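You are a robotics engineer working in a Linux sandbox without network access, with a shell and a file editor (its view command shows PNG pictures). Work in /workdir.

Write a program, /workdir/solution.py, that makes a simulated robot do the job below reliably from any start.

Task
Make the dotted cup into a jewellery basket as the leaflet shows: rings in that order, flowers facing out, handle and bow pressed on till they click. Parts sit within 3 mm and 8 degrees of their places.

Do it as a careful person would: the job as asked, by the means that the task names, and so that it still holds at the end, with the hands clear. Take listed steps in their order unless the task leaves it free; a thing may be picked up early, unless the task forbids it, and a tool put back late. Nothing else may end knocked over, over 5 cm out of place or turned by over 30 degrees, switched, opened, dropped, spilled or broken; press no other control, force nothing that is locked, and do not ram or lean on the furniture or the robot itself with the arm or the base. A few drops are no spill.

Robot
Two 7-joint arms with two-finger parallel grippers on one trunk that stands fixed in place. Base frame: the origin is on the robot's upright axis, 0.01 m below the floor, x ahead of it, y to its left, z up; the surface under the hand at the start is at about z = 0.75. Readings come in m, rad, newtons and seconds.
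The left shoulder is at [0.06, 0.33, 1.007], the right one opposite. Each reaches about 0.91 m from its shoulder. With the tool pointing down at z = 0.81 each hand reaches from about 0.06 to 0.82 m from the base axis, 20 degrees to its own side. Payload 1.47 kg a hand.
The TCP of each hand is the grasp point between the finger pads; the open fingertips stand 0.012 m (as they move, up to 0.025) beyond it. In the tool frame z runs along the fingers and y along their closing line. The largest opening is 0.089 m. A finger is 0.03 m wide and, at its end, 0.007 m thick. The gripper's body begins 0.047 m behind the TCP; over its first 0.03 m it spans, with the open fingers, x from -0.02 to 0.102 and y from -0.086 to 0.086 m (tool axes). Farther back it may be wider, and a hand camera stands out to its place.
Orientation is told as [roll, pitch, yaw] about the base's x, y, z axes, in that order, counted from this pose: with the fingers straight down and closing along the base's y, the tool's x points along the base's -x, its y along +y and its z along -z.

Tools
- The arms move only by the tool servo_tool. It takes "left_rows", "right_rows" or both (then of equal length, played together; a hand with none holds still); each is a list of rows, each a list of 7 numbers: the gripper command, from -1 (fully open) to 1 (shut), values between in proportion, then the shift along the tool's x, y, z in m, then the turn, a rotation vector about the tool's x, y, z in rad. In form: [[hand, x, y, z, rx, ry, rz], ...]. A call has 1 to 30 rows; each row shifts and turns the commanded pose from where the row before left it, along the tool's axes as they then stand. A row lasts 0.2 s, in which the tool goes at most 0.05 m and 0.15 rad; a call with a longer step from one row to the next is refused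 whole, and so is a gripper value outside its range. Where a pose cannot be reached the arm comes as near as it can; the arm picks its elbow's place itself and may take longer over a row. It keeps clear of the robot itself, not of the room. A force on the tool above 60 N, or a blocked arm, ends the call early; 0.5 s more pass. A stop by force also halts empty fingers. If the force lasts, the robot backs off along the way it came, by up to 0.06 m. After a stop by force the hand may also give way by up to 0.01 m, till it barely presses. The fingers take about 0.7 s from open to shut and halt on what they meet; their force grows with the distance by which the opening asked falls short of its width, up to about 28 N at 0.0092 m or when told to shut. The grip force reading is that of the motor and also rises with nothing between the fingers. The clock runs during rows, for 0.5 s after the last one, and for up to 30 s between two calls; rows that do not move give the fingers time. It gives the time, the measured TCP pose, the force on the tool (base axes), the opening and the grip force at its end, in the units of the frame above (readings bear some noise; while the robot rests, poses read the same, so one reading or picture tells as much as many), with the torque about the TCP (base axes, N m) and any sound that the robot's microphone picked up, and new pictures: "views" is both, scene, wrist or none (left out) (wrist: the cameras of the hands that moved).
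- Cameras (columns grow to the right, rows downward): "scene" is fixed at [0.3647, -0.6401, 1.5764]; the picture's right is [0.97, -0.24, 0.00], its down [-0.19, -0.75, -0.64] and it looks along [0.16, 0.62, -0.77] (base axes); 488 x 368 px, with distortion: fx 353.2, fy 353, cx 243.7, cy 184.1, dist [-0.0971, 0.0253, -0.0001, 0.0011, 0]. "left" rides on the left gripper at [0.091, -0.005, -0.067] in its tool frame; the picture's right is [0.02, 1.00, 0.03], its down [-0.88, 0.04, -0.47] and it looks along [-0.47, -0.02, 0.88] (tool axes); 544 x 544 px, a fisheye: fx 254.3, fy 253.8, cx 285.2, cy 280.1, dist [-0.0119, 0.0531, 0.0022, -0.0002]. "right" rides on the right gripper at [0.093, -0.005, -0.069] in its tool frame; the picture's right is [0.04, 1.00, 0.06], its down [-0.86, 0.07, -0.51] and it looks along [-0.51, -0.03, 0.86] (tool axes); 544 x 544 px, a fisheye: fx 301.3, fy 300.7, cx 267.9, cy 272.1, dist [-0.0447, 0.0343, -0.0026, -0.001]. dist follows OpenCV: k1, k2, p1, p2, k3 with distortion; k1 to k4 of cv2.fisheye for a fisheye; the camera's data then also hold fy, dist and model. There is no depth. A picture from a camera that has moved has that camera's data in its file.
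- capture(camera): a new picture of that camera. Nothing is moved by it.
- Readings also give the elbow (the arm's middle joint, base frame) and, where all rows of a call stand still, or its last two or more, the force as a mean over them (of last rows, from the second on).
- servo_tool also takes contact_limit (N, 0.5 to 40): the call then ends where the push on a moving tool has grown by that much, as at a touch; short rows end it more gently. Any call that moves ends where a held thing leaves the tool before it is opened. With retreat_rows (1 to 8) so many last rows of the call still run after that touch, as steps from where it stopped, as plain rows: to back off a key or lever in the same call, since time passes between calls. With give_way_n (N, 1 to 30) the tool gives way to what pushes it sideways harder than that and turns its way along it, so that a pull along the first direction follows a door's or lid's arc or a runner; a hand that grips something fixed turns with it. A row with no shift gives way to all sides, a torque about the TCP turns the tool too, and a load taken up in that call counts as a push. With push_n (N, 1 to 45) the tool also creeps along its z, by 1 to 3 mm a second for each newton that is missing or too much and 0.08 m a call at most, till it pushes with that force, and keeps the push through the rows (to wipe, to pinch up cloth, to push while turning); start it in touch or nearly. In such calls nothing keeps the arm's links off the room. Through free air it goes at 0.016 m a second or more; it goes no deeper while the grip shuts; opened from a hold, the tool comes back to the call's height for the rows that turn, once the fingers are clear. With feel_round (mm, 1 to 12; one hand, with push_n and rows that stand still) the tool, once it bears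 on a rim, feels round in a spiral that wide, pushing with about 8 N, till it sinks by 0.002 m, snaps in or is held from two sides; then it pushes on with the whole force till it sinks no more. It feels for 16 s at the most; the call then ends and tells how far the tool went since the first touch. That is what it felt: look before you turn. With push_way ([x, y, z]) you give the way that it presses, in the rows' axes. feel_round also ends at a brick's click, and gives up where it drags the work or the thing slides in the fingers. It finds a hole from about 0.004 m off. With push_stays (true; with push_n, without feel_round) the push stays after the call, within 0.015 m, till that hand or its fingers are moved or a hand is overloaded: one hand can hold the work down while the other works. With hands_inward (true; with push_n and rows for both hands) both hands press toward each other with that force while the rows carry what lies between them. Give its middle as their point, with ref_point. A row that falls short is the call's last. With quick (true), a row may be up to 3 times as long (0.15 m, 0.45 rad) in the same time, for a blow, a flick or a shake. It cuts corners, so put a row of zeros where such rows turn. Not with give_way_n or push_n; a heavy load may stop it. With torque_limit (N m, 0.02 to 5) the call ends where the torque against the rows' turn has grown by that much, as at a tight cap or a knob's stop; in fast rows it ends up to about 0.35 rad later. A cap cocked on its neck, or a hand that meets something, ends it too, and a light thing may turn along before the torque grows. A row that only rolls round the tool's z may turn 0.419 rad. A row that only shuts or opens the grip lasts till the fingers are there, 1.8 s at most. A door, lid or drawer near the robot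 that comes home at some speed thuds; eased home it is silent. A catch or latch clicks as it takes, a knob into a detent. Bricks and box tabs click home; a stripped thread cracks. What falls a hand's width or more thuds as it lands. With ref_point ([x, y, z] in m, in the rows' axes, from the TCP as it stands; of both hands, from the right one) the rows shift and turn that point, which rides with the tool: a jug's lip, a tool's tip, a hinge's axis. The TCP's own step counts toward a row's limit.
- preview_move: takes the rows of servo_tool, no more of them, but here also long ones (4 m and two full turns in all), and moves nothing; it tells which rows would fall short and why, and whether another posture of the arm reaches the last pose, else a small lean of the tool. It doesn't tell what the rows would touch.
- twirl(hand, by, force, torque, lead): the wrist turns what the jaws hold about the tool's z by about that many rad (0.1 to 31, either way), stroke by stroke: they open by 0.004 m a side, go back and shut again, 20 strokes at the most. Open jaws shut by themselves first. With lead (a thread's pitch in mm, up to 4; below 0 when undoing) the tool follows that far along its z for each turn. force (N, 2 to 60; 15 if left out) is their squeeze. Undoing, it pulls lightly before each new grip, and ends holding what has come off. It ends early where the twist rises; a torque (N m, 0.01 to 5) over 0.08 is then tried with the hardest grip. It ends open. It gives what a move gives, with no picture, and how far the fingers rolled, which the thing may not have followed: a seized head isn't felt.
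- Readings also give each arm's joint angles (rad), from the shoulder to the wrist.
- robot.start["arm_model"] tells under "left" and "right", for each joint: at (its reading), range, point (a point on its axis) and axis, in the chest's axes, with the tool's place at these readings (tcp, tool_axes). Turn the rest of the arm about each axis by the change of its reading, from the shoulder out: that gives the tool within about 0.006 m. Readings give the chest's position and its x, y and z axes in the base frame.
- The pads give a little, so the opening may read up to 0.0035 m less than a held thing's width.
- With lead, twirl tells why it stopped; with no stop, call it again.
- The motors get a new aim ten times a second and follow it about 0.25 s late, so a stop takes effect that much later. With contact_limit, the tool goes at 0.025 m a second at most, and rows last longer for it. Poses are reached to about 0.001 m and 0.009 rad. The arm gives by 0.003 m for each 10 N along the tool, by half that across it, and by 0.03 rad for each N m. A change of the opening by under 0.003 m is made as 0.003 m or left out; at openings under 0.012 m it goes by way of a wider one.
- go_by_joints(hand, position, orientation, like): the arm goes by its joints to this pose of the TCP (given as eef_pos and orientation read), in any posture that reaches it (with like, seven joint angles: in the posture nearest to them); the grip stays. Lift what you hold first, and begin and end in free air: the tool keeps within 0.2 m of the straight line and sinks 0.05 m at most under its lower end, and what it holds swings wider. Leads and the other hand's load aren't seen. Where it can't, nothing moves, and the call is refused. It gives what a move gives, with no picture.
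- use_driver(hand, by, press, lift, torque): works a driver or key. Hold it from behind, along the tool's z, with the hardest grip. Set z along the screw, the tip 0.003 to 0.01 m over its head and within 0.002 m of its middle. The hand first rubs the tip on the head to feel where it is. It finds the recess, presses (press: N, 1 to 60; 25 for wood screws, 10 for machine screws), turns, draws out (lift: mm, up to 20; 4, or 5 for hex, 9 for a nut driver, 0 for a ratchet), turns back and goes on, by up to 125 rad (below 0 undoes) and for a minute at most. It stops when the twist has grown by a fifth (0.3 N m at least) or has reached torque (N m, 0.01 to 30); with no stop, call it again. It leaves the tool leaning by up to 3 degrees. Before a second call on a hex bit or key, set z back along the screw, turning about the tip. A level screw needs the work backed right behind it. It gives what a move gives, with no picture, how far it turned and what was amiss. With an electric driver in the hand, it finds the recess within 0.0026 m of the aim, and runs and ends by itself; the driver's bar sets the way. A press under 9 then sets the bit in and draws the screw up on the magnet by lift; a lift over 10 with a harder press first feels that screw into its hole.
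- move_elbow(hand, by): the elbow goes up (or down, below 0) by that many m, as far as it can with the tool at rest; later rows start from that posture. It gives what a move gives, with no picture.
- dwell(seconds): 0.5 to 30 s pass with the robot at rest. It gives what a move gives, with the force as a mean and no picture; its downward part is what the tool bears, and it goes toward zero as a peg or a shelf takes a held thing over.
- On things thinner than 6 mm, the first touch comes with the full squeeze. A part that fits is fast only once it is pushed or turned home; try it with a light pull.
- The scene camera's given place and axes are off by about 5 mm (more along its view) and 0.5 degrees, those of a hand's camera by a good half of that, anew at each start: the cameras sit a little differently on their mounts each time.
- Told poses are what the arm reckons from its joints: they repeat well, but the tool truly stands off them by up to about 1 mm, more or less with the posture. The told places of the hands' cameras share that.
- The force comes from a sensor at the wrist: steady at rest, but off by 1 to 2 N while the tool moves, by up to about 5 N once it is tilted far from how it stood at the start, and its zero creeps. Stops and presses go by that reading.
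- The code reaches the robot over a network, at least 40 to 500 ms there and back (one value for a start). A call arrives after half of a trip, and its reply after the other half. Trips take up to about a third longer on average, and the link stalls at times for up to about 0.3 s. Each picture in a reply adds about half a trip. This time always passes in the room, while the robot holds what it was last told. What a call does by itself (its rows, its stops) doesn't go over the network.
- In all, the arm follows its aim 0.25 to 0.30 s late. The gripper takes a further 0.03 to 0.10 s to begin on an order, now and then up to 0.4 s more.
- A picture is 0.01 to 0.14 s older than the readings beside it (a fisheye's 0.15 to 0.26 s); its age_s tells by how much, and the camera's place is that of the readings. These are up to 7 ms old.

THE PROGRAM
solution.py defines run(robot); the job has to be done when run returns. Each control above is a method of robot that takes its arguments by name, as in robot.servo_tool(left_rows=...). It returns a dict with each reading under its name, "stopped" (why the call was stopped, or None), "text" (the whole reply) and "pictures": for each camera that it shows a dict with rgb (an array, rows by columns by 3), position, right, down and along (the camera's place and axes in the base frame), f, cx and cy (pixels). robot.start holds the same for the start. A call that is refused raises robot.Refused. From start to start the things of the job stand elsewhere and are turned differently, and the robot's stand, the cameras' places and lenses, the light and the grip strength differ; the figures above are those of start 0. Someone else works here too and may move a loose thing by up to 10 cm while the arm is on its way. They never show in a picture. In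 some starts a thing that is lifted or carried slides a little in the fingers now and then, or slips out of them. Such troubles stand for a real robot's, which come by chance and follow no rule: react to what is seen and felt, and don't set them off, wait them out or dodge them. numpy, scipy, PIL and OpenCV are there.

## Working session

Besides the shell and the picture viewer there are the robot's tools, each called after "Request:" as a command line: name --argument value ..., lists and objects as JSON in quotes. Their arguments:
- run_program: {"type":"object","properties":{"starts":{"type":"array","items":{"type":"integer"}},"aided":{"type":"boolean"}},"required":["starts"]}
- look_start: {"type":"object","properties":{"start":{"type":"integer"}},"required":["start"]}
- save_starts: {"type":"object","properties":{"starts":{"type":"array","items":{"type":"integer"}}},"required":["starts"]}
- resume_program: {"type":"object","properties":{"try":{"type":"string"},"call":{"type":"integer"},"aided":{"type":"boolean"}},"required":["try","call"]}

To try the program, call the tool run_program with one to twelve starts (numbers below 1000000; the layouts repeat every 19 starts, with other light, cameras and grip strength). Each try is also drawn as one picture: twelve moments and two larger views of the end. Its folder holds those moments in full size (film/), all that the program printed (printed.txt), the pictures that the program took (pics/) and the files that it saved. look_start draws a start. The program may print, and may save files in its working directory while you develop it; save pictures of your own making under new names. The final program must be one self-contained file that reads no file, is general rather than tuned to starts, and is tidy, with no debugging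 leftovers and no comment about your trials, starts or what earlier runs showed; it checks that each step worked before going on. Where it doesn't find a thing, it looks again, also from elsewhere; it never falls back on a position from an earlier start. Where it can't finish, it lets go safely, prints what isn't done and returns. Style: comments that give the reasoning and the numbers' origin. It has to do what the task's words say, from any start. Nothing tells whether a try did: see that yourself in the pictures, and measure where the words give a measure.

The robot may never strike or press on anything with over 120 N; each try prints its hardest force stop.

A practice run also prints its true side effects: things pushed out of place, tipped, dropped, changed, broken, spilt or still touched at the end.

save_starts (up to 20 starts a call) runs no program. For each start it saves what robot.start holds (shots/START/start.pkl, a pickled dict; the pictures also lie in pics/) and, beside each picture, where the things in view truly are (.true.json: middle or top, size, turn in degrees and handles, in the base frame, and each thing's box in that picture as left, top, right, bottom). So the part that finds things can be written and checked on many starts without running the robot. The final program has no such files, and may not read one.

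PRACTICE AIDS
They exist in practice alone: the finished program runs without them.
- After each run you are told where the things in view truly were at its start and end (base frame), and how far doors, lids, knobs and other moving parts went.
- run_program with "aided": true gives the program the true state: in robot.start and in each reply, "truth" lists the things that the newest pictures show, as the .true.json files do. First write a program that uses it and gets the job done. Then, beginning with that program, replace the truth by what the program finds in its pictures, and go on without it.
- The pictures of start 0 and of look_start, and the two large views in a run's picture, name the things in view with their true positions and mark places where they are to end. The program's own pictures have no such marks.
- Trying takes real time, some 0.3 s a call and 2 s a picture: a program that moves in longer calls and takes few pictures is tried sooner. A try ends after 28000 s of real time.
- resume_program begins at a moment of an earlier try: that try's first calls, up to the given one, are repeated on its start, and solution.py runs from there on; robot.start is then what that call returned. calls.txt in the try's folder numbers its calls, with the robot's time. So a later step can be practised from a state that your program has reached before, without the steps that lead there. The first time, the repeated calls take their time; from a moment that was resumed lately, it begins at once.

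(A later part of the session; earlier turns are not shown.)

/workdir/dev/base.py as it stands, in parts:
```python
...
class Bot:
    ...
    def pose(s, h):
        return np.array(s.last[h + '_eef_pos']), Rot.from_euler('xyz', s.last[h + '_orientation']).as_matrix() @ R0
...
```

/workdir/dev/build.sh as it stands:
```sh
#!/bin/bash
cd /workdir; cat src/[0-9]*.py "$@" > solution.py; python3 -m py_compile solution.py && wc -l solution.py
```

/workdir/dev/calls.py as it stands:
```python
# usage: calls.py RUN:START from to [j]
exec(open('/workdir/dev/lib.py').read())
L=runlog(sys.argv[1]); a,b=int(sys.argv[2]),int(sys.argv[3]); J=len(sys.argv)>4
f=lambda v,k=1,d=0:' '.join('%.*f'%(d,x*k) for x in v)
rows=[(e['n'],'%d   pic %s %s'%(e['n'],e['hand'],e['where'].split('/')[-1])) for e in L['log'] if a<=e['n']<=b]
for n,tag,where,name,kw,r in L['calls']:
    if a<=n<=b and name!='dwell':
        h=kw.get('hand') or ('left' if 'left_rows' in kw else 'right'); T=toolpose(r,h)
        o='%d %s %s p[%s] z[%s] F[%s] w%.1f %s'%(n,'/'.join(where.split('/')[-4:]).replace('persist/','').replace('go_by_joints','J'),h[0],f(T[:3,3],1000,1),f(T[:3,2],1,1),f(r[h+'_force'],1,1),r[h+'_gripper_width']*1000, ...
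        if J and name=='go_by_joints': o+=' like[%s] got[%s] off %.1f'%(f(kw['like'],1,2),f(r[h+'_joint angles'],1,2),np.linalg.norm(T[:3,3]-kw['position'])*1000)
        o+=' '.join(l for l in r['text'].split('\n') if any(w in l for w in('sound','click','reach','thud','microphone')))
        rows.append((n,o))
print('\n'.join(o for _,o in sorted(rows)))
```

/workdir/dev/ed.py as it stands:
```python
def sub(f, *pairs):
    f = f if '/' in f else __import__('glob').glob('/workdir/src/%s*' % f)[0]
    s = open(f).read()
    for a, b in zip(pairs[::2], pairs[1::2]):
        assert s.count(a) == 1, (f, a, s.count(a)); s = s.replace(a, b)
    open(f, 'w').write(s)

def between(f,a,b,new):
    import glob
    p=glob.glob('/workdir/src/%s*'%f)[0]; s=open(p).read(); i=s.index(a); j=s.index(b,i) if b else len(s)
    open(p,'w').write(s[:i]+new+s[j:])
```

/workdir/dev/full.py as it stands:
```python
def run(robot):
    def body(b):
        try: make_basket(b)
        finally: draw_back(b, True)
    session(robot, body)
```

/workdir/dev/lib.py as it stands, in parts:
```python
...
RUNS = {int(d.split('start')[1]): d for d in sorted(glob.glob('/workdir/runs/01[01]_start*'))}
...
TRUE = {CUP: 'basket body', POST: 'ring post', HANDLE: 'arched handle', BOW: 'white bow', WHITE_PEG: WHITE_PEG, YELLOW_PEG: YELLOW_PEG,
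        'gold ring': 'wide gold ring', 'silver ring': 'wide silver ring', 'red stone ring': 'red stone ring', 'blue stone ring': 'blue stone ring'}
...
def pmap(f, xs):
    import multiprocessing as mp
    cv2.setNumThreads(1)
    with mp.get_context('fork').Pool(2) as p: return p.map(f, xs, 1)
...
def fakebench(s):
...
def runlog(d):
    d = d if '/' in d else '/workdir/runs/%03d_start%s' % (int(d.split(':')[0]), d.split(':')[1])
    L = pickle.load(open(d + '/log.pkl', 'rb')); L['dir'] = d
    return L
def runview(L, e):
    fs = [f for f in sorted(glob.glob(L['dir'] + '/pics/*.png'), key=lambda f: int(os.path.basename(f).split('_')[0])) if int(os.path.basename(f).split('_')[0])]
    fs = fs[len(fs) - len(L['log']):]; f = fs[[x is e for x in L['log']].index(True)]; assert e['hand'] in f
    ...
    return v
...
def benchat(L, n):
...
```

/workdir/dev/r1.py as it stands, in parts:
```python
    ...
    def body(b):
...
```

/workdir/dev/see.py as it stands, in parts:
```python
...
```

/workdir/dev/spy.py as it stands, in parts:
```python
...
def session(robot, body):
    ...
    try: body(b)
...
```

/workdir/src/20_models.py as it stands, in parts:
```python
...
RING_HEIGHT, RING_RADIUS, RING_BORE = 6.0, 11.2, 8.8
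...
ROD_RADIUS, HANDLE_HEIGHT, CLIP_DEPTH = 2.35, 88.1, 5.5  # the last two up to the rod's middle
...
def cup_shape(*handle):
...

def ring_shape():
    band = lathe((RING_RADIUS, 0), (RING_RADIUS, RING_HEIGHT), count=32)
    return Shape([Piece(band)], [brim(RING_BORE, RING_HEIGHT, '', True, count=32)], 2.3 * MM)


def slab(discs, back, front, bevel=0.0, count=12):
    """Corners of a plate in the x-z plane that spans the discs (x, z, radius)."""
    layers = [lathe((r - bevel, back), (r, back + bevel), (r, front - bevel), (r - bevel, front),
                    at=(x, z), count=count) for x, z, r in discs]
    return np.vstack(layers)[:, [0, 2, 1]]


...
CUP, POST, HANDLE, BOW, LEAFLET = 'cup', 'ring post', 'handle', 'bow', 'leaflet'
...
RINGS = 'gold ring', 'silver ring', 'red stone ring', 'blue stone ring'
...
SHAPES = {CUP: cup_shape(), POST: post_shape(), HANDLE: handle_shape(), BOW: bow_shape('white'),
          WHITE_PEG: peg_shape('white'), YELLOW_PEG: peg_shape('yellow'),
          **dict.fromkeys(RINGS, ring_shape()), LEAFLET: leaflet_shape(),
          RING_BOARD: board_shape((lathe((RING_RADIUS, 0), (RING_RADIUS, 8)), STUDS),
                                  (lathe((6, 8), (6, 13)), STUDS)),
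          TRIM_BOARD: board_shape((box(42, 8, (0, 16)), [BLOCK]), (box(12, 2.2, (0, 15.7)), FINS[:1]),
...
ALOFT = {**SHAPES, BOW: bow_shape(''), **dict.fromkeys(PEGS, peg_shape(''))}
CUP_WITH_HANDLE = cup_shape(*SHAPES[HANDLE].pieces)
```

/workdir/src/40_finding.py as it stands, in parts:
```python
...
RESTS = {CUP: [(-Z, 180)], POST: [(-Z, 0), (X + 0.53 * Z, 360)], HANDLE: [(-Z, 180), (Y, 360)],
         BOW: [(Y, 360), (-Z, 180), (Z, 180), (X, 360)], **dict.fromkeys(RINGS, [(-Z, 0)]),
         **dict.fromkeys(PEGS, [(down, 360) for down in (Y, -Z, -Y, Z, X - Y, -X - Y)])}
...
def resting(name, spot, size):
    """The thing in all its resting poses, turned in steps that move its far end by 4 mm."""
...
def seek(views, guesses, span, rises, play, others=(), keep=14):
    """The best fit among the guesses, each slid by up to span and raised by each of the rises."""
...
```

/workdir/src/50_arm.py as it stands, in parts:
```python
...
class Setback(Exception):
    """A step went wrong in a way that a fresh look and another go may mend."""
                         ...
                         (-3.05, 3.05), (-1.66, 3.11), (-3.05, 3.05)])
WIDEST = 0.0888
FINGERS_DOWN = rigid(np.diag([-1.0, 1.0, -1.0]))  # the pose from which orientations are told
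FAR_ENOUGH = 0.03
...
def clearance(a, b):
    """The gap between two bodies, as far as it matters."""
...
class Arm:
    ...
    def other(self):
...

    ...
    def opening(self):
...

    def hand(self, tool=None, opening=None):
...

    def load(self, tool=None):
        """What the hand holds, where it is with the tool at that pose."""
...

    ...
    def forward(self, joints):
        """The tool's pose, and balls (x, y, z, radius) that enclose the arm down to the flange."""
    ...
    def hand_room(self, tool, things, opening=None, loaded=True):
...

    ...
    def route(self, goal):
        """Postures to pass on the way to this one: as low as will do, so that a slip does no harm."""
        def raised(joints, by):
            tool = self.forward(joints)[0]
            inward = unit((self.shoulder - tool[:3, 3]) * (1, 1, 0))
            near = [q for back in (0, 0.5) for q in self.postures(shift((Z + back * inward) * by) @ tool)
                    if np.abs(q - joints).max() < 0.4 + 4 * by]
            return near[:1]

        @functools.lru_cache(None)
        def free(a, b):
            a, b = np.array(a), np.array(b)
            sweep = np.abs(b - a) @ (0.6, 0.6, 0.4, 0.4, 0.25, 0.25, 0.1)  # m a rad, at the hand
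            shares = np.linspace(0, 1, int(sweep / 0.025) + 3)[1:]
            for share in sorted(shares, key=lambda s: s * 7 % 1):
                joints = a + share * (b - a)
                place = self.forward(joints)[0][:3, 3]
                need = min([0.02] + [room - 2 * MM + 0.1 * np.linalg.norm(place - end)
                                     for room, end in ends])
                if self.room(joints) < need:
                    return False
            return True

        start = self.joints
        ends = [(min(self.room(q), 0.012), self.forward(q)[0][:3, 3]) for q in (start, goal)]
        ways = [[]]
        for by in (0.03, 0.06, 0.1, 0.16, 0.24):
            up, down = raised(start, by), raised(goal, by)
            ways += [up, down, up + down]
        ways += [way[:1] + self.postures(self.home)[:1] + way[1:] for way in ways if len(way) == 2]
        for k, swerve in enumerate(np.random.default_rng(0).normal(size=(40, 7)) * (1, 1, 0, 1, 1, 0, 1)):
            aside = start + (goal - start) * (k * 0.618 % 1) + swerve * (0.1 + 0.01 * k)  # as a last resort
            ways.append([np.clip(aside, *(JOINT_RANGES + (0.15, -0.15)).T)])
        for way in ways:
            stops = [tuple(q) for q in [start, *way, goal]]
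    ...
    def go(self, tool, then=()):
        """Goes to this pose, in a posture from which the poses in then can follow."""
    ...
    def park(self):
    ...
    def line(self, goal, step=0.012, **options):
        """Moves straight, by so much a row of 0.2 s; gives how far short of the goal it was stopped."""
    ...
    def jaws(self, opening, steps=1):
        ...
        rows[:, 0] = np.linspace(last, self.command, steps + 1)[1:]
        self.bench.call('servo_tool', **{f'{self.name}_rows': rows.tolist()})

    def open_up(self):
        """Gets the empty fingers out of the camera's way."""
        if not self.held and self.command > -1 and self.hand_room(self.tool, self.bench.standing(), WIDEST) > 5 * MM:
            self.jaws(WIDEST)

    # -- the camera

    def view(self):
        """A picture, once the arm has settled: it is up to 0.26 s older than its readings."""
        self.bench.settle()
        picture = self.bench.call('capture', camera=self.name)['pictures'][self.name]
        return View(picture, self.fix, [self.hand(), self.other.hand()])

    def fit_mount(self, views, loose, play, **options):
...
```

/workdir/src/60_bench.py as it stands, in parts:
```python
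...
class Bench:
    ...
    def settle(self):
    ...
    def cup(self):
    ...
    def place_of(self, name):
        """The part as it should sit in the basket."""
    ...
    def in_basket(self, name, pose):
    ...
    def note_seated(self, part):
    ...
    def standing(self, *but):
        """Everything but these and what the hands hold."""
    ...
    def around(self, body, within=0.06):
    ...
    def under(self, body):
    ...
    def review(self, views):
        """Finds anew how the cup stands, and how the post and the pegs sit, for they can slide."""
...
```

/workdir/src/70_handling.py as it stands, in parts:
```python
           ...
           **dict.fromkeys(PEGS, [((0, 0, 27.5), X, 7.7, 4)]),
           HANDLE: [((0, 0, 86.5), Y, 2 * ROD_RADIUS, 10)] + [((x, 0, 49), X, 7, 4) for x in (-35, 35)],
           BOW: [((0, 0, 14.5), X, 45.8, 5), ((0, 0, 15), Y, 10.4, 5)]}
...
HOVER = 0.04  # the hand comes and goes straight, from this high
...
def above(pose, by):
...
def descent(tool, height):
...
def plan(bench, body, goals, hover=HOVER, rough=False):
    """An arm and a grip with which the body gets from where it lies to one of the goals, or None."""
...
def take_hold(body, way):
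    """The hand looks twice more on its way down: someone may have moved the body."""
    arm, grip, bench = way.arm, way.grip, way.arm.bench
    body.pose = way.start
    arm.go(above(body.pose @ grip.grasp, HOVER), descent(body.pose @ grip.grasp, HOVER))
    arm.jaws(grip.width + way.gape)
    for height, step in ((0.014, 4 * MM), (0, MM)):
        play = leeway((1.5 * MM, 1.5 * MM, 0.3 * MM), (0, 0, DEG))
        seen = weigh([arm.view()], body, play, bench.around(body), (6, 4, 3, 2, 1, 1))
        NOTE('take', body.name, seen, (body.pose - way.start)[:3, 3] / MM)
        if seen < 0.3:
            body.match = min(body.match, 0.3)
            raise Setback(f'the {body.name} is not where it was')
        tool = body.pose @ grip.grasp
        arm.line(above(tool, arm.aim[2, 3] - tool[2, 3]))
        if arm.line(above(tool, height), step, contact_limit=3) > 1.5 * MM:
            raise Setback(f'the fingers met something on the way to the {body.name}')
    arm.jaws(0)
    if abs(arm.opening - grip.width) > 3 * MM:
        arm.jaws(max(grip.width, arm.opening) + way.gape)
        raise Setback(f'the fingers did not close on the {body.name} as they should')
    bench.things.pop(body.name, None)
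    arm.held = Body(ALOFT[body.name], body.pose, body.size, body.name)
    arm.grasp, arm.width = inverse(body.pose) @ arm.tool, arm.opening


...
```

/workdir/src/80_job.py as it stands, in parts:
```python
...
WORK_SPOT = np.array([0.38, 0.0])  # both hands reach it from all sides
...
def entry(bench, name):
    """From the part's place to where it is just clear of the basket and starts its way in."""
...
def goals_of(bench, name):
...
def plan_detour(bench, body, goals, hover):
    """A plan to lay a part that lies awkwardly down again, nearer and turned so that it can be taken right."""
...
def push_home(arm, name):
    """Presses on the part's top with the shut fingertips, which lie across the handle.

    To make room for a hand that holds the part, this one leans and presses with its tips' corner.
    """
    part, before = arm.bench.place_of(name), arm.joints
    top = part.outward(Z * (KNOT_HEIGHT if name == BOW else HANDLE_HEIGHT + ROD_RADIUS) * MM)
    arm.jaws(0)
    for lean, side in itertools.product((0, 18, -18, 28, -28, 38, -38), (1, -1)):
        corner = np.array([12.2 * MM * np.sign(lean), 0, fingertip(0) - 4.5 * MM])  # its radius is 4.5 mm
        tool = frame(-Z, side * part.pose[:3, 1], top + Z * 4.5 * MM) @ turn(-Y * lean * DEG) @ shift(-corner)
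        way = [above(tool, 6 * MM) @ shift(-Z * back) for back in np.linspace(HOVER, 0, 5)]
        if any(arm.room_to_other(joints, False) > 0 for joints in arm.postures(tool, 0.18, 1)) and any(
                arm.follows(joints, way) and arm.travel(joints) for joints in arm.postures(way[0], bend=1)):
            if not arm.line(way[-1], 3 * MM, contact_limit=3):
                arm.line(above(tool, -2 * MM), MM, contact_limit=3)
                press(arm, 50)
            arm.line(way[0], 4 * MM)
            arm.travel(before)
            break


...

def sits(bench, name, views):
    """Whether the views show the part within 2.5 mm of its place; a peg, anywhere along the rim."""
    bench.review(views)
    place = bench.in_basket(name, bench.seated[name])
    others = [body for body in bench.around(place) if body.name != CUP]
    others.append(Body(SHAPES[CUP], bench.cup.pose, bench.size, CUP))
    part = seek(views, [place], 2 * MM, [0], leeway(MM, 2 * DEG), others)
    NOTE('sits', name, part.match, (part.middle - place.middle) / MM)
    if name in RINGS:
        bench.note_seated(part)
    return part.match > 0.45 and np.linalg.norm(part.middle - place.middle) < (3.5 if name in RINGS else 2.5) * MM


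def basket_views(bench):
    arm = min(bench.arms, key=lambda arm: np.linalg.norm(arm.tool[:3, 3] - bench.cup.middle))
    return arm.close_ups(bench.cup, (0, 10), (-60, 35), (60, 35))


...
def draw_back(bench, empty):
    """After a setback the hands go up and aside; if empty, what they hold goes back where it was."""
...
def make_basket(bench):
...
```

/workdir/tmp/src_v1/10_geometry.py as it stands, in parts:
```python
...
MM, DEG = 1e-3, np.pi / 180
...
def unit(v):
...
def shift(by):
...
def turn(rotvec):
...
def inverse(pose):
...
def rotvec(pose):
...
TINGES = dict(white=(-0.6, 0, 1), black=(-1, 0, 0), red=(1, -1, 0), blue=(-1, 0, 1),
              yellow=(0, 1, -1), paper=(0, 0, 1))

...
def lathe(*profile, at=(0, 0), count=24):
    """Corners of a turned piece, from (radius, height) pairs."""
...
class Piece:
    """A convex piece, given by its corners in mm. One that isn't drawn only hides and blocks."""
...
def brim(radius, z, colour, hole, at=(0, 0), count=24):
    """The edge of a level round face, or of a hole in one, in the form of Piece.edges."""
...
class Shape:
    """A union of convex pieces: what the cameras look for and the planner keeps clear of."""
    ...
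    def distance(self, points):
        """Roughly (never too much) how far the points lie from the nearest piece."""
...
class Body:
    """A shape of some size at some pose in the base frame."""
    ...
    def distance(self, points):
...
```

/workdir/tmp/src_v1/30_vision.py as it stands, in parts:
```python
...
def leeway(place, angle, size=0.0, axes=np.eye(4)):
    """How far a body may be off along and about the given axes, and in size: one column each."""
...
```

```bash
cd /workdir && python3 dev/calls.py 22:197 505 530 j | cut -c1-260
```

```text
505 close_ups/look_at/travel/J r p[690.8 -253.3 810.1] z[0.1 0.2 -1.0] F[-0.5 -0.1 1.0] w88.5  like[0.08 0.64 0.00 1.65 0.28 0.72 -1.69] got[0.09 0.64 -0.01 1.65 0.29 0.73 -1.70] off 0.3
507   pic right close_ups
508 close_ups/look_at/travel/J r p[691.7 -252.2 870.2] z[0.1 0.2 -1.0] F[-0.4 0.0 1.2] w88.5  like[0.07 0.55 0.00 1.61 0.25 0.85 -1.65] got[0.09 0.55 -0.02 1.61 0.26 0.85 -1.66] off 0.8
509 close_ups/look_at/travel/J r p[718.9 -171.1 911.8] z[0.4 -0.4 -0.8] F[-0.1 -0.2 0.9] w88.5  like[0.37 0.58 0.00 1.52 -0.70 0.87 -1.79] got[0.37 0.58 0.00 1.52 -0.70 0.87 -1.79] off 0.9
510 close_ups/look_at/travel/J r p[719.2 -171.2 851.0] z[0.4 -0.4 -0.8] F[-0.6 -0.2 1.1] w88.5  like[0.36 0.67 0.00 1.55 -0.77 0.78 -1.69] got[0.38 0.67 -0.02 1.55 -0.76 0.77 -1.70] off 0.6
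512   pic right close_ups
513 close_ups/look_at/travel/J r p[776.8 -138.6 882.2] z[0.8 0.1 -0.6] F[-0.3 -0.4 1.1] w88.5  like[0.20 0.70 -0.01 1.57 -1.44 0.08 -2.21] got[0.21 0.70 -0.03 1.57 -1.42 0.07 -2.23] off 0.6
514 close_ups/look_at/travel/J r p[642.1 -148.1 831.0] z[0.4 0.5 -0.8] F[-0.3 -0.3 0.8] w88.5  like[0.02 0.73 0.00 1.58 -2.13 -0.61 -2.72] got[0.04 0.72 -0.03 1.59 -2.10 -0.61 -2.75] off 0.4
516   pic right close_ups
517 take_hold/go/travel/J r p[642.6 -148.0 861.7] z[0.4 0.5 -0.8] F[-0.2 0.3 1.1] w88.5  like[0.03 0.68 0.00 1.54 -2.23 -0.65 -2.59] got[0.03 0.68 -0.00 1.54 -2.23 -0.65 -2.60] off 0.5
518 take_hold/go/travel/J r p[807.4 -118.6 892.4] z[0.8 0.1 -0.6] F[-0.4 -0.2 1.1] w88.5  like[0.19 0.81 0.00 1.36 -1.74 0.03 -1.02] got[0.19 0.81 -0.00 1.36 -1.75 0.03 -1.02] off 0.1
519 take_hold/go/travel/J r p[829.7 -152.5 877.0] z[0.7 -0.4 -0.6] F[-0.5 -0.1 1.6] w88.5  like[0.35 0.93 0.00 1.19 -1.25 0.72 0.55] got[0.36 0.93 -0.02 1.19 -1.23 0.71 0.55] off 0.1
520 take_hold/go/travel/J r p[697.5 -150.7 810.0] z[0.2 -0.7 -0.7] F[-0.9 -0.6 1.3] w88.5  like[0.52 1.05 0.00 1.01 -0.76 1.40 2.12] got[0.52 1.05 -0.01 1.02 -0.76 1.40 2.13] off 0.9
521 pick_up/take/take_hold/jaws r p[697.6 -151.4 809.6] z[0.2 -0.7 -0.7] F[-0.7 -0.1 1.1] w17.2 
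523   pic right take_hold
524 draw_back/park/travel/J r p[621.6 -267.6 945.8] z[-0.0 -0.5 -0.9] F[-0.2 -0.5 1.3] w17.2  like[0.31 0.46 -0.01 1.53 -0.50 1.37 2.09] got[0.29 0.46 0.02 1.53 -0.52 1.37 2.09] off 0.2
525 draw_back/park/travel/J r p[476.1 -344.9 1015.6] z[-0.1 -0.3 -1.0] F[-0.4 -0.2 0.8] w17.2  like[0.10 -0.13 -0.00 2.05 -0.25 1.34 2.06] got[0.15 -0.13 -0.04 2.05 -0.26 1.34 2.07] off 0.6
526 draw_back/park/travel/J r p[329.2 -359.7 999.8] z[0.0 -0.0 -1.0] F[-0.4 -0.2 0.9] w17.2  like[-0.11 -0.73 0.00 2.56 0.00 1.31 2.03] got[-0.14 -0.73 0.02 2.56 0.01 1.31 2.02] off 0.9
527 draw_back/park/open_up/jaws r p[329.4 -359.7 999.9] z[0.0 0.0 -1.0] F[-0.4 -0.1 1.1] w88.9 
528 close_ups/look_at/travel/J r p[549.9 -277.4 982.4] z[0.1 -0.1 -1.0] F[-0.7 -0.4 0.9] w88.9  like[0.14 0.02 0.01 2.00 -0.12 1.06 2.10] got[0.11 0.02 0.04 2.00 -0.12 1.06 2.10] off 0.9
529 close_ups/look_at/travel/J r p[690.1 -90.5 816.8] z[0.2 -0.1 -1.0] F[-0.4 -0.7 0.7] w88.9  like[0.41 0.76 0.00 1.43 -0.25 0.82 2.18] got[0.41 0.76 -0.00 1.43 -0.25 0.82 2.17] off 1.1
```

```bash
cd /workdir && python3 dev/calls.py 22:199 553 568 j | cut -c1-300
```

```text
553 close_ups/look_at/travel/J r p[671.8 -220.0 877.7] z[0.2 -0.2 -1.0] F[0.2 -0.1 0.1] w88.8  like[0.24 0.49 0.00 1.70 -0.33 0.83 -2.15] got[0.26 0.49 -0.01 1.70 -0.33 0.83 -2.15] off 1.2
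554 close_ups/look_at/travel/J r p[671.1 -221.1 817.8] z[0.2 -0.2 -1.0] F[-0.2 -0.2 -0.6] w88.8  like[0.24 0.58 0.00 1.73 -0.38 0.70 -2.09] got[0.26 0.58 -0.02 1.74 -0.37 0.70 -2.09] off 0.3
556   pic right close_ups
557 close_ups/look_at/travel/J r p[671.0 -221.0 847.2] z[0.2 -0.2 -1.0] F[0.1 -0.3 0.1] w88.8  like[0.24 0.53 0.00 1.72 -0.36 0.76 -2.12] got[0.25 0.53 -0.01 1.72 -0.35 0.76 -2.12] off 0.9
558 close_ups/look_at/travel/J r p[652.7 -212.0 853.9] z[0.1 0.2 -1.0] F[0.1 0.2 0.0] w88.8  like[0.15 0.47 0.00 1.80 0.27 0.73 -0.30] got[0.16 0.47 -0.02 1.80 0.28 0.74 -0.30] off 0.7
559 close_ups/look_at/travel/J r p[666.0 -216.6 887.5] z[0.3 0.5 -0.8] F[0.3 -0.2 -0.2] w88.8  like[0.06 0.40 0.00 1.88 0.90 0.70 1.52] got[0.07 0.40 -0.02 1.88 0.90 0.71 1.52] off 0.5
560 close_ups/look_at/travel/J r p[666.6 -216.2 858.6] z[0.3 0.5 -0.8] F[0.7 0.1 0.1] w88.8  like[0.06 0.46 0.00 1.88 0.96 0.67 1.45] got[0.06 0.46 -0.00 1.88 0.95 0.67 1.45] off 1.4
562   pic right close_ups
563 take_hold/go/travel/J r p[692.4 -217.5 857.7] z[0.6 0.5 -0.6] F[0.2 -0.3 -0.1] w88.8  like[0.14 0.46 -0.00 1.94 1.72 0.40 -0.56] got[0.12 0.46 0.02 1.94 1.71 0.39 -0.56] off 0.6
564 take_hold/go/travel/J r p[650.6 -230.3 826.6] z[0.7 0.2 -0.7] F[10.6 1.6 22.4] w89.7  like[0.21 0.47 0.00 1.99 2.48 0.13 -2.57] got[0.18 0.45 0.04 1.98 2.41 0.12 -2.47] off 22.3
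566 make_basket/draw_back/line r p[641.5 -231.9 856.7] z[0.7 0.2 -0.7] F[0.2 -0.3 -0.1] w88.8 
567 draw_back/park/travel/J r p[632.0 -213.8 1010.9] z[0.6 0.5 -0.5] F[0.5 0.0 -0.2] w88.8  like[0.05 0.00 0.08 2.19 1.51 0.46 -0.89] got[-0.01 0.01 0.14 2.19 1.50 0.46 -0.88] off 0.7
568 draw_back/park/travel/J r p[497.3 -228.9 1035.4] z[0.3 0.5 -0.8] F[0.2 0.4 0.2] w88.8  like[-0.03 -0.36 0.04 2.38 0.76 0.88 0.57] got[-0.03 -0.36 0.04 2.38 0.76 0.89 0.56] off 0.8
```

```bash
cd /workdir && grep -h "locate" runs/022_start197/notes.txt | head -14; cat > tmp/q.py <<'E'
exec(open('/workdir/dev/lib.py').read())
for r,n in (('22:197',519),('22:199',563)):
    L=runlog(r); b=benchat(L,n); a=b.right
    e=[e for e in L['log'] if e['n']<=n][-1]
    print(r,[k for k in b.things], b.things.get(HANDLE) and (b.things[HANDLE].middle, b.things[HANDLE].pose[:3,:3], b.things[HANDLE].match), e['truth']['arched handle'])
    q0=a.joints; q1=np.array([c for c in L['calls'] if c[0]==n+1][0][4]['like'])
    for s in np.linspace(0,1,11):
        q=q0+s*(q1-q0); T=a.forward(q)[0]
        print(round(s,1),np.round(T[:3,3]*1000),{x.name[:6]:round(clearance(a.hand(T),x)*1000) for x in b.standing() if clearance(a.hand(T),x)<0.03})
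E
python3 tmp/q.py
```

```text
61: locate leaflet 0.97 [0.94 0.11 0.87]
61: locate cup 0.62 [0.71 0.07 0.76]
61: locate ring board 0.64 [0.67 0.31 0.74]
61: locate trim board 0.71 [ 0.72 -0.23  0.75]
61: locate ring post 0.87 [0.75 0.36 0.76]
61: locate handle 0.83 [ 0.75 -0.19  0.79]
61: locate gold ring 0.83 [0.66 0.31 0.75]
61: locate silver ring 0.82 [0.68 0.24 0.75]
61: locate red stone ring 0.92 [0.6  0.29 0.75]
61: locate blue stone ring 0.9 [0.61 0.23 0.75]
61: locate bow 0.67 [ 0.64 -0.14  0.75]
61: locate yellow flower peg 0.69 [ 0.7  -0.17  0.75]
61: locate white flower peg 0.59 [ 0.58 -0.3   0.75]
550: locate yellow flower peg 0.72 [ 0.66 -0.19  0.75]
22:197 ['leaflet', 'ring board', 'trim board', 'handle', 'bow', 'yellow flower peg', 'cup'] (array([ 0.7482, -0.1885,  0.7851]), array([[-0.083 , -0.9951, -0.0545],
       [ 0.9965, -0.0827, -0.0077],
       [ 0.0032, -0.055 ,  0.9985]]), np.float64(0.8342055370392515)) {'name': 'arched handle', 'centre': [0.747, -0.189, 0.786], 'size': [0.074, 0.005, 0.087], 'yaw': -85.0, 'tilt': 4, 'foot_top_z': [0.742, 0.83]}
0.0 [ 830. -152.  877.] {}
0.1 [ 823. -154.  872.] {}
0.2 [ 815. -157.  865.] {}
0.3 [ 805. -159.  859.] {}
0.4 [ 793. -160.  852.] {}
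0.5 [ 781. -160.  844.] {'handle': 15}
0.6 [ 766. -160.  837.] {'handle': 9}
0.7 [ 751. -159.  830.] {'handle': 16}
0.8 [ 734. -157.  823.] {'handle': 26}
0.9 [ 716. -155.  816.] {'handle': 14}
1.0 [ 697. -151.  809.] {'trim b': 29, 'handle': 1}
22:199 ['leaflet', 'ring board', 'trim board', 'handle', 'bow', 'yellow flower peg', 'cup'] (array([ 0.6336, -0.1685,  0.7802]), array([[-0.298 , -0.9529, -0.0555],
       [ 0.9546, -0.2977, -0.0146],
       [-0.0026, -0.0573,  0.9984]]), np.float64(0.806040144030844)) {'name': 'arched handle', 'centre': [0.634, -0.169, 0.783], 'size': [0.071, 0.004, 0.084], 'yaw': -73.0, 'tilt': 4, 'foot_top_z': [0.74, 0.825]}
0.0 [ 692. -217.  857.] {}
0.1 [ 691. -220.  854.] {}
0.2 [ 689. -223.  850.] {}
0.3 [ 685. -225.  846.] {}
0.4 [ 681. -228.  841.] {}
0.5 [ 676. -230.  836.] {}
0.6 [ 671. -231.  831.] {'handle': 28}
0.7 [ 664. -233.  825.] {'handle': 15}
0.8 [ 657. -234.  819.] {'handle': 0}
0.9 [ 649. -234.  813.] {'handle': -2}
1.0 [ 640. -233.  807.] {'handle': -2}
```

```bash
cd /workdir && grep -h "sits\|slipped" runs/022_start196/notes.txt | cut -c1-120; python3 dev/calls.py 22:196 494 520 | grep -v "close_ups/look_at" | cut -c1-160; grep -h "sits .*ring " runs/02[02]*/notes.txt | grep -v post | awk '{for(i=1;i<=NF;i++) if($i ~ /^0\./){printf "%s:%s ",$3,$i; break}}'
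```

```text
211: SETBACK the ring post slipped out of the fingers
274: sits ring post 0.83 [-0.15  0.54 -0.36]
366: sits gold ring 0.81 [ 1.06 -0.79 -0.19]
416: sits blue stone ring 0.72 [ 1.62 -0.44  0.02]
469: sits red stone ring 0.76 [ 1.67 -0.3   0.19]
499: SETBACK the silver ring slipped out of the fingers
515: sits silver ring 0.65 [ 0.49 -0.25 -1.23]
567: sits white flower peg 0.62 [-0.24  0.3  -0.22]
660: sits yellow flower peg 0.69 [-0.26  0.49  0.03]
720: sits handle 0.81 [0.05 0.3  0.67]
738: sits handle 0.88 [-0.12 -0.09  0.15]
804: sits handle -0.08 [1.85 1.57 0.17]
494 install/pick_up/take/line l p[594.8 283.5 795.2] z[0.0 -0.0 -1.0] F[0.4 -0.3 -0.8] w20.9 
495 pick_up/take/rise/line l p[594.7 283.3 819.4] z[0.0 -0.0 -1.0] F[0.4 -0.1 -0.5] w20.9 
497   pic left take
498 install/bring/rise/line l p[594.9 283.1 829.3] z[0.0 -0.0 -1.0] F[0.3 -0.1 -0.5] w20.9 
499 bring/go/travel/J l p[410.7 18.8 836.7] z[0.0 0.0 -1.0] F[-1.5 -3.1 -0.2] w0.0 stopped (left hand): the held thing left the tool; the commanded pose is now 
501 draw_back/park/travel/J l p[424.1 217.7 944.7] z[0.0 0.0 -1.0] F[0.3 0.1 -0.9] w0.0 
502 draw_back/park/travel/J l p[329.9 360.5 1000.7] z[-0.0 0.0 -1.0] F[0.5 0.1 -0.8] w0.0 
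503 draw_back/park/open_up/jaws l p[330.1 360.4 1000.7] z[-0.0 0.0 -1.0] F[0.6 -0.1 -0.6] w88.9 
507   pic right close_ups
511   pic right close_ups
515   pic right close_ups
518   pic right close_ups
gold:0.77 blue:0.7 red:0.75 silver:0.61 gold:0.9 blue:0.68 red:0.67 silver:0.7 gold:0.88 blue:0.75 red:0.72 silver:0.66 gold:0.88 blue:0.69 red:0.64 silver:0.83 gold:0.88 blue:0.75 red:0.77 silver:0.68 gold:0.88 blue:0.8 red:0.81 silver:0.76 gold:0.81 blue:0.72 red:0.76 silver:0.65 gold:0.91 blue:0.82 red:0.77 silver:0.81 gold:0.91 blue:0.77 red:0.71 silver:0.65 gold:0.86 blue:0.7 red:0.86 silver:0.83 gold:0.92 blue:0.81 red:0.8 silver:0.77 gold:0.91 blue:0.78 red:0.83 silver:0.73 
```

```bash
cd /workdir && python3 dev/see.py 22:196 silver 507@516,511@516,515@516 420 25 && cp tmp/a.png tmp/b.png && python3 dev/see.py 22:196 silver 507@516,511@516,515@516 420 25 raw && python3 -c "
from PIL import Image
a=Image.open('/workdir/tmp/a.png');b=Image.open('/workdir/tmp/b.png');c=Image.new('RGB',(a.width,a.height*2));c.paste(b,(0,0));c.paste(a,(0,a.height));c.save('/workdir/tmp/a.png')"
```

```text
(no output)
```

View /workdir/tmp/a.png

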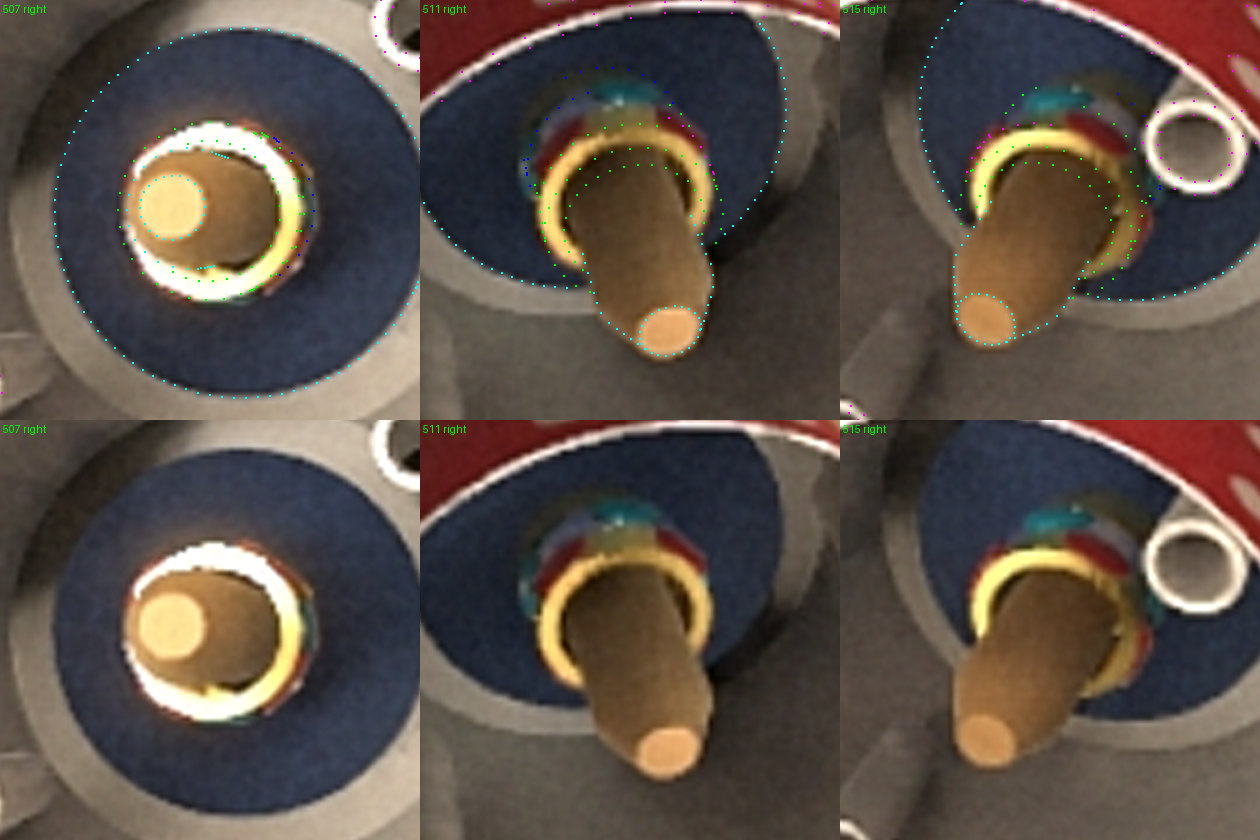

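```bash
cd /workdir && cat > dev/d8.py <<'E'
exec(open('/workdir/dev/lib.py').read())
import re
def NOTE(*a): pass
TINGES['bright']=(0.5,0.5,0)
def top(c): return Shape([Piece(lathe((RING_RADIUS, 0), (RING_RADIUS, RING_HEIGHT), count=32),drawn=False)],[brim(RING_RADIUS,RING_HEIGHT,c,False,count=32),brim(RING_BORE,RING_HEIGHT,c,True,count=32)],2.3*MM)
S=[top('bright')]
def one(d):
    L=runlog(d); out=[]
    for l in open(d+'/notes.txt'):
        m=re.match(r'(\d+): sits (.* ring) 0',l)
        if not m: continue
        n=int(m[1]); name=m[2]; es=[e for e in L['log'] if e['n']<=n]; es=es[-3:] if 'close_ups' in es[-1]['where'] else es[-2:]
        views=[runview(L,e) for e in es]; b=benchat(L,n); place=b.place_of(name)
        others=[x for x in b.around(place) if x.name not in RINGS]; o=''
        for s in S:
            r=[seek(views,[Body(s,above(place.pose,k*RING_HEIGHT*MM*b.size),b.size)],2*MM,[0],leeway((MM,MM,0.3*MM),0),others) for k in (-1,0,1)]
            t=es[-1]['truth']; tt=np.array(t[TRUE[name]]['centre'])-t['basket body']['centre']
            o+=' '.join('%.2f'%x.match for x in r)+' (%.1f)'%(np.linalg.norm((r[1].middle-b.cup.pose[:3,3]-tt)[:2])*1000)
        out.append(name[:3]+' '+o)
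    return d[-3:]+' '+' | '.join(out)
print('\n'.join(pmap(one,sorted(glob.glob('/workdir/runs/02[02]_start*')))))
E
python3 dev/d8.py
```

```text
190 gol -0.40 0.92 0.82 (0.6) | blu 0.65 0.63 0.57 (0.3) | red 0.71 0.81 0.70 (0.7) | sil 0.46 0.53 0.47 (0.7)
191 gol 0.44 0.90 0.73 (0.4) | blu 0.69 0.83 0.75 (0.7) | red 0.58 0.74 0.70 (0.3) | sil 0.50 0.61 0.54 (0.6)
192 gol 0.83 0.86 0.63 (0.2) | blu 0.72 0.82 0.76 (0.5) | red 0.68 0.79 0.72 (0.3) | sil 0.40 0.54 0.43 (0.4)
193 gol -0.40 0.88 0.64 (0.2) | blu 0.61 0.79 0.74 (0.2) | red 0.45 0.47 0.36 (0.5) | sil 0.69 0.79 0.63 (0.2)
194 gol -0.40 0.84 0.73 (0.7) | blu 0.60 0.80 0.68 (0.9) | red 0.67 0.84 0.76 (0.3) | sil 0.44 0.51 0.44 (1.1)
195 gol 0.80 0.90 0.75 (0.4) | blu 0.74 0.86 0.76 (0.7) | red 0.70 0.86 0.79 (1.2) | sil 0.61 0.77 0.71 (0.8)
196 gol -0.40 0.77 0.67 (1.1) | blu 0.58 0.85 0.63 (0.3) | red 0.79 0.88 0.78 (0.8) | sil 0.91 0.84 0.29 (71.6)
197 gol -0.40 0.93 0.82 (0.5) | blu 0.78 0.86 0.78 (0.2) | red 0.68 0.83 0.79 (0.2) | sil 0.42 0.74 0.63 (0.3)
198 gol -0.40 0.92 0.83 (0.7) | blu 0.64 0.74 0.64 (0.5) | red 0.65 0.75 0.72 (0.7) | sil 0.39 0.55 0.48 (0.6)
199 gol 0.82 0.94 0.81 (0.2) | blu 0.71 0.79 0.70 (0.2) | red 0.74 0.83 0.75 (0.3) | sil 0.67 0.77 0.70 (0.4)
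201 gol 0.85 0.95 0.80 (1.1) | blu 0.73 0.88 0.81 (1.2) | red 0.68 0.82 0.77 (0.5) | sil 0.61 0.70 0.58 (0.7)
202 gol -0.40 0.91 0.82 (0.2) | blu 0.67 0.83 0.78 (0.3) | red 0.68 0.84 0.79 (0.6) | sil 0.60 0.68 0.55 (0.1)
```

```bash
cd /workdir && cat > tmp/q.py <<'E'
exec(open('/workdir/dev/d8.py').read().split('def one')[0])
def one(d):
    L=runlog(d); out=[]
    es=[e for e in L['log'] if 'basket_views' in e['where']]
    for k in range(0,len(es)-2,3):
        n=es[k+2]['n']; b=benchat(L,n); rs=[r for r in b.seated if r in RINGS]
        if not rs or n-es[k]['n']>25: continue
        name=rs[-1]; views=[runview(L,e) for e in es[k:k+3]]; place=b.place_of(name)
        others=[x for x in b.around(place) if x.name not in RINGS]
        r=[seek(views,[Body(S[0],above(place.pose,k*RING_HEIGHT*MM*b.size),b.size)],2*MM,[0],leeway((MM,MM,0),0),others) for k in (-1,0,1)]
        out.append('%d %s '%(n,name[:3])+' '.join('%.2f(%.1f)'%(x.match,np.linalg.norm((x.middle-place.middle)[:2])*1000) for x in r))
    return d[-3:]+' '+' | '.join(out[:3])
print('\n'.join(pmap(one,sorted(glob.glob('/workdir/runs/02[02]_start*')))))
E
python3 tmp/q.py; sed -i 's/leeway((MM,MM,0.3\*MM),0)/leeway((MM,MM,0),0)/' dev/d8.py; python3 dev/d8.py | cut -c1-140
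```

```text
190 587 sil 0.52(0.4) 0.75(0.5) 0.52(1.8)
191 
192 
193 
194 
195 
196 515 sil 0.91(0.4) 0.79(0.9) 0.29(1.5) | 738 sil 0.94(0.4) 0.84(1.4) 0.36(2.2) | 769 sil 0.18(3.1) 0.18(3.1) 0.19(2.8)
197 
198 499 sil 0.48(1.0) 0.84(1.6) 0.55(2.5) | 571 sil 0.60(0.5) 0.77(1.6) 0.62(2.9)
199 493 sil 0.52(1.2) 0.92(1.3) 0.61(2.4) | 732 sil 0.71(1.0) 0.92(1.3) 0.67(2.6) | 761 sil 0.04(2.2) 0.05(2.9) 0.05(2.4)
201 
202 
190 gol -0.40 0.92 0.82 (0.7) | blu 0.65 0.63 0.56 (0.3) | red 0.70 0.81 0.69 (0.7) | sil 0.46 0.53 0.47 (0.7)
191 gol 0.83 0.90 0.72 (0.4) | blu 0.67 0.83 0.74 (0.7) | red 0.58 0.74 0.70 (0.3) | sil 0.51 0.61 0.53 (0.6)
192 gol 0.43 0.87 0.63 (0.2) | blu 0.71 0.82 0.74 (0.5) | red 0.68 0.79 0.72 (0.3) | sil 0.41 0.54 0.42 (0.4)
193 gol -0.40 0.88 0.61 (0.2) | blu 0.61 0.79 0.73 (0.2) | red 0.45 0.47 0.36 (0.4) | sil 0.68 0.79 0.62 (0.1)
194 gol -0.40 0.84 0.73 (0.7) | blu 0.59 0.80 0.67 (0.8) | red 0.65 0.84 0.75 (0.2) | sil 0.45 0.51 0.43 (1.2)
195 gol 0.79 0.90 0.74 (0.4) | blu 0.73 0.86 0.76 (0.7) | red 0.68 0.86 0.79 (1.2) | sil 0.61 0.77 0.70 (0.8)
196 gol -0.40 0.77 0.66 (1.1) | blu 0.58 0.85 0.63 (0.3) | red 0.79 0.88 0.76 (0.8) | sil 0.91 0.79 0.29 (71.8)
197 gol -0.40 0.93 0.82 (0.5) | blu 0.77 0.86 0.77 (0.2) | red 0.68 0.83 0.79 (0.2) | sil 0.42 0.74 0.62 (0.4)
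198 gol -0.40 0.92 0.82 (0.7) | blu 0.63 0.74 0.64 (0.5) | red 0.65 0.75 0.72 (0.6) | sil 0.43 0.55 0.48 (0.6)
199 gol 0.82 0.94 0.80 (0.2) | blu 0.71 0.79 0.69 (0.2) | red 0.74 0.83 0.74 (0.3) | sil 0.66 0.77 0.69 (0.4)
201 gol 0.37 0.94 0.79 (1.1) | blu 0.74 0.88 0.81 (1.2) | red 0.67 0.82 0.76 (0.6) | sil 0.60 0.68 0.58 (0.7)
202 gol -0.40 0.91 0.82 (0.2) | blu 0.67 0.82 0.76 (0.3) | red 0.68 0.84 0.78 (0.6) | sil 0.60 0.68 0.54 (0.1)
```

```bash
cd /workdir && cat > tmp/e.py <<'E'
exec(open('dev/ed.py').read())
sub('10', "yellow=(0, 1, -1), paper=(0, 0, 1))", "yellow=(0, 1, -1), paper=(0, 0, 1), shiny=(0.5, 0.5, 0))")
between('20','def ring_shape','def slab','''def ring_shape(top_only=False):
    band = Piece(lathe((RING_RADIUS, 0), (RING_RADIUS, RING_HEIGHT), count=32), drawn=not top_only)
    brims = [brim(radius, RING_HEIGHT, 'shiny' * top_only, radius == RING_BORE, count=32)
             for radius in (RING_BORE, RING_RADIUS)[:1 + top_only]]
    return Shape([band], brims, 2.3 * MM)


''')
sub('20', "CUP_WITH_HANDLE = cup_shape(*SHAPES[HANDLE].pieces)", "CUP_WITH_HANDLE, RING_TOP = cup_shape(*SHAPES[HANDLE].pieces), ring_shape(top_only=True)")
between('50','        @functools.lru_cache(None)\n        def free','        ways = [[]]','''        @functools.lru_cache(None)
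        def free(a, b):
            """Halves the leg till the room at the middle of each bit covers the whole bit."""
            bits = [(np.array(a), np.array(b))]
            for a, b in bits:
                middle = (a + b) / 2
                room, place = self.room(middle), self.forward(middle)[0][:3, 3]
                if room < min(0.02, *[at_end - 2 * MM + 0.1 * np.linalg.norm(place - end) for at_end, end in ends]):
                    return False
                if np.abs(b - middle) @ LEVERS > max(room, 4 * MM):
                    bits += [(a, middle), (middle, b)]
            return True

        start = self.joints
        ends = [(min(self.room(q), 0.012), self.forward(q)[0][:3, 3]) for q in (start, goal)]
        if ends[1][0] < 0:
            return None
''')
sub('50', "WIDEST = 0.0888\n", "LEVERS = 0.6, 0.6, 0.4, 0.4, 0.25, 0.25, 0.1  # about how far each joint moves the hand, m a rad\nWIDEST = 0.0888\n")
between('50','    def open_up','    # -- the camera','''    def jaws_free(self, opening):
        """Whether the empty fingers meet nothing on their way to this opening."""
        return all(self.hand_room(self.tool, self.bench.standing(), between) > 5 * MM
                   for between in np.linspace(self.opening, opening, 5))

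    def open_up(self):
        """Gets the empty fingers out of the camera's way."""
        if not self.held and self.command > -1 and self.jaws_free(WIDEST):
            self.jaws(WIDEST)

    def narrow(self, opening):
        """Closes the empty fingers this far, at a place where they can't catch anything."""
        if not self.jaws_free(opening):
            self.park()
        if not self.jaws_free(opening):
            raise Setback(f'the {self.name} hand has no room to close')
        self.jaws(opening)

''')
sub('70', """    arm.go(above(body.pose @ grip.grasp, HOVER), descent(body.pose @ grip.grasp, HOVER))
    arm.jaws(grip.width + way.gape)
""", """    arm.narrow(grip.width + way.gape)
    arm.go(above(body.pose @ grip.grasp, HOVER), descent(body.pose @ grip.grasp, HOVER))
""")
sub('80', "    arm.jaws(0)\n    for lean", "    if not arm.other.held:\n        arm.other.park()\n    arm.narrow(0)\n    before = arm.joints\n    for lean",
 "    part, before = arm.bench.place_of(name), arm.joints\n", "    part = arm.bench.place_of(name)\n")
between('80','def sits','def basket_views','''def sits(bench, name, views):
    """Whether the views show the part at its place; a peg, anywhere along the rim."""
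    bench.review(views)
    place = bench.in_basket(name, bench.seated[name]) if name in PEGS else bench.place_of(name)
    others = [body for body in bench.around(place) if body.name not in (CUP, *RINGS)]
    others.append(Body(SHAPES[CUP], bench.cup.pose, bench.size, CUP))
    guesses, play = [place], leeway(MM, 2 * DEG)
    if name in RINGS:  # one ring is easily taken for the next, so what counts is the height of the stack
        guesses = [Body(RING_TOP, above(place.pose, more * RING_HEIGHT * MM), bench.size, name) for more in (-1, 0, 1)]
        play = leeway((MM, MM, 0), 0)
    part = seek(views, guesses, 2 * MM, [0], play, others)
    NOTE('sits', name, part.match, (part.middle - place.middle) / MM)
    return part.match > 0.45 and np.linalg.norm(part.middle - place.middle) < (3.5 if name in RINGS else 2.5) * MM


''')
sub('80',"if name in PEGS else bench.place_of(name)\n    others","if name in (POST, *PEGS) else bench.place_of(name)\n    others")
E
python3 tmp/e.py; cat dev/p1.py
```

```text
exec(open('/workdir/dev/lib.py').read())
names=[n for n in (CUP,POST,*RINGS,*PEGS,HANDLE,BOW) if len(sys.argv)<2 or any(n.startswith(k) for k in sys.argv[1].split(','))]
import signal; signal.signal(signal.SIGALRM,lambda *a:1/0)
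def desc(w): return '%s %.1f %.0f'%(w.arm.name[0],w.grip.cost,w.grip.width/MM)
def one(s):
    b=fakebench(s); out='%2d '%s
    for n in (CUP,POST,*RINGS,*PEGS,HANDLE,BOW):
        t=time.process_time()
        if n==CUP:
            goals=[shift(np.r_[WORK_SPOT,b.table])@turn(-Z*90*DEG)]; hover=HOVER
        else:
            hover=entry(b,n)[2]+0.015; goals=goals_of(b,n)
        if n in names:
            signal.alarm(60)
            try:
                w=plan(b,b.things[n],goals,hover); d=desc(w) if w else 'D '+desc(plan_detour(b,b.things[n],goals,hover))
            except ZeroDivisionError: d='TIME'
            except Setback: d='NONE'
            signal.alarm(0)
            out+='%s:%s(%.0fs) '%(n[:3],d,time.process_time()-t)
        if n==CUP: b.cup.pose=goals[0]
        else: b.note_seated(b.place_of(n))
    print(out,flush=True)
pmap(one,sorted({s%19:s for s in RUNS}.values())[:int(os.environ.get('N',99))])
```

```bash
cd /workdir && cat > tmp/e.py <<'E'
exec(open('dev/ed.py').read())
sub('70', "HANDLE: [((0, 0, 86.5), Y, 2 * ROD_RADIUS, 10)] + [((x, 0, 49), X, 7, 4) for x in (-35, 35)],",
 "HANDLE: [((0, 0, 86.5), Y, 2 * ROD_RADIUS, 10), ((0, -1.7, 49), X, 76.5, 4)]\n           + [((x, -1.7, 49), X, 2 * ROD_RADIUS, 4) for x in (-35.9, 35.9)],")
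sub('70', """            raise Setback(f'the fingers met something on the way to the {body.name}')
""", """            raise Setback(f'the fingers met something on the way to the {body.name}')
    if body.name == HANDLE and body.pose[2, 2] < 0.5:  # the pads reach a lying rod only with the tips on the ground
        arm.line(above(arm.aim, -2.5 * MM), 0.5 * MM, contact_limit=2)
""")
E
python3 tmp/e.py; cat > dev/p2.py <<'E'
# plans for dropped parts: p2.py name restindex count
exec(open('/workdir/dev/lib.py').read())
name=[n for n in SHAPES if n.startswith(sys.argv[1])][0]; rest=int(sys.argv[2])
import signal; signal.signal(signal.SIGALRM,lambda *a:1/0)
def desc(w): return '%s %.1f %.0f'%(w.arm.name[0],w.grip.cost,w.grip.width/MM)
def one(k):
    rng=np.random.default_rng(k); s=sorted({s%19:s for s in RUNS}.values())[k%19]; b=fakebench(s)
    b.cup.pose=shift(np.r_[WORK_SPOT,b.table])@turn(-Z*90*DEG)
    for n in (POST,*RINGS,*PEGS,HANDLE,BOW):
        if n==name: break
        b.note_seated(b.place_of(n))
    home=b.under(b.things[name])
    while True:
        p=home+(b.under(b.cup)-home)*rng.uniform(0.1,1.1)+np.r_[rng.normal(0,0.04,2),0]
        on=any(b.things[x].distance((p+Z*2*MM)[None])[0]<0 for x in BOARDS)
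        c=[x for x in resting(name,p+Z*on*5*MM*b.size,b.size) if -x.pose[2,:3]@unit(RESTS[name][rest][0])>0.99]; x=c[rng.integers(len(c))]
        if all(clearance(x,o)>-0.1*MM for o in b.standing(name)): break
    b.things[name]=x; hover=entry(b,name)[2]+0.015; goals=goals_of(b,name); t=time.process_time(); signal.alarm(150)
    try: w=plan(b,x,goals,hover); d=desc(w) if w else 'D '+desc(plan_detour(b,x,goals,hover))
    except ZeroDivisionError: d='TIME'
    except Setback: d='NONE'
    signal.alarm(0)
    return '%d (%.2f %.2f) cup%.0f %s %.0fs'%(k,*p[:2],clearance(x,b.cup)*1000,d,time.process_time()-t)
print(' | '.join(pmap(one,range(int(sys.argv[3])) if len(sys.argv)<5 else map(int,sys.argv[4].split(',')))))
E
time python3 dev/p2.py handle 1 12
```

```text
0 (0.46 -0.04) cup12 D r 0.9 72 8s | 1 (0.52 -0.09) cup30 r 3.4 76 0s | 2 (0.51 -0.18) cup30 r 3.0 83 1s | 3 (0.65 0.01) cup30 r 3.4 72 0s | 4 (0.49 -0.08) cup30 r 3.4 74 0s | 5 (0.54 -0.07) cup30 r 3.4 72 0s | 6 (0.54 -0.16) cup30 r 3.4 71 1s | 7 (0.49 -0.05) cup30 r 3.4 77 0s | 8 (0.57 -0.08) cup30 r 3.4 74 0s | 9 (0.57 -0.15) cup30 r 3.4 74 0s | 10 (0.49 -0.05) cup31 r 3.5 5 0s | 11 (0.54 -0.10) cup30 r 3.4 73 0s
real	0m8.907s
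user	0m14.029s
sys	0m0.185s
```

```bash
cd /workdir && cat > dev/drop.py <<'E'
def run(robot):
    global bring
    rng = np.random.default_rng(int(abs(robot.start['pictures']['left']['cx']) * 1000)); todo = set(DROP); plain = bring
    def bring(arm, pose, hover):
        if arm.held.name in todo:
            todo.discard(arm.held.name); a, b = arm.aim, above(pose @ arm.grasp, hover)
            for _ in range(20):
                u = rng.uniform(*SHARE); t = shift((b - a)[:3, 3] * u + Z * 0.02) @ a @ turn(rotvec(inverse(a) @ b) * u)
                try: arm.go(t); break
                except Setback as e:
                    if not arm.held: raise
            NOTE('DROP', arm.held.name, arm.load()[0].middle)
            arm.jaws(arm.opening + 0.012, 2); arm.bench.settle(); arm.jaws(0)
        plain(arm, pose, hover)
    def body(b):
        try: make_basket(b)
        finally: draw_back(b, True)
    session(robot, body)
E
dev/build.sh dev/spy.py dev/full.py
```

```text
2024 solution.py
```

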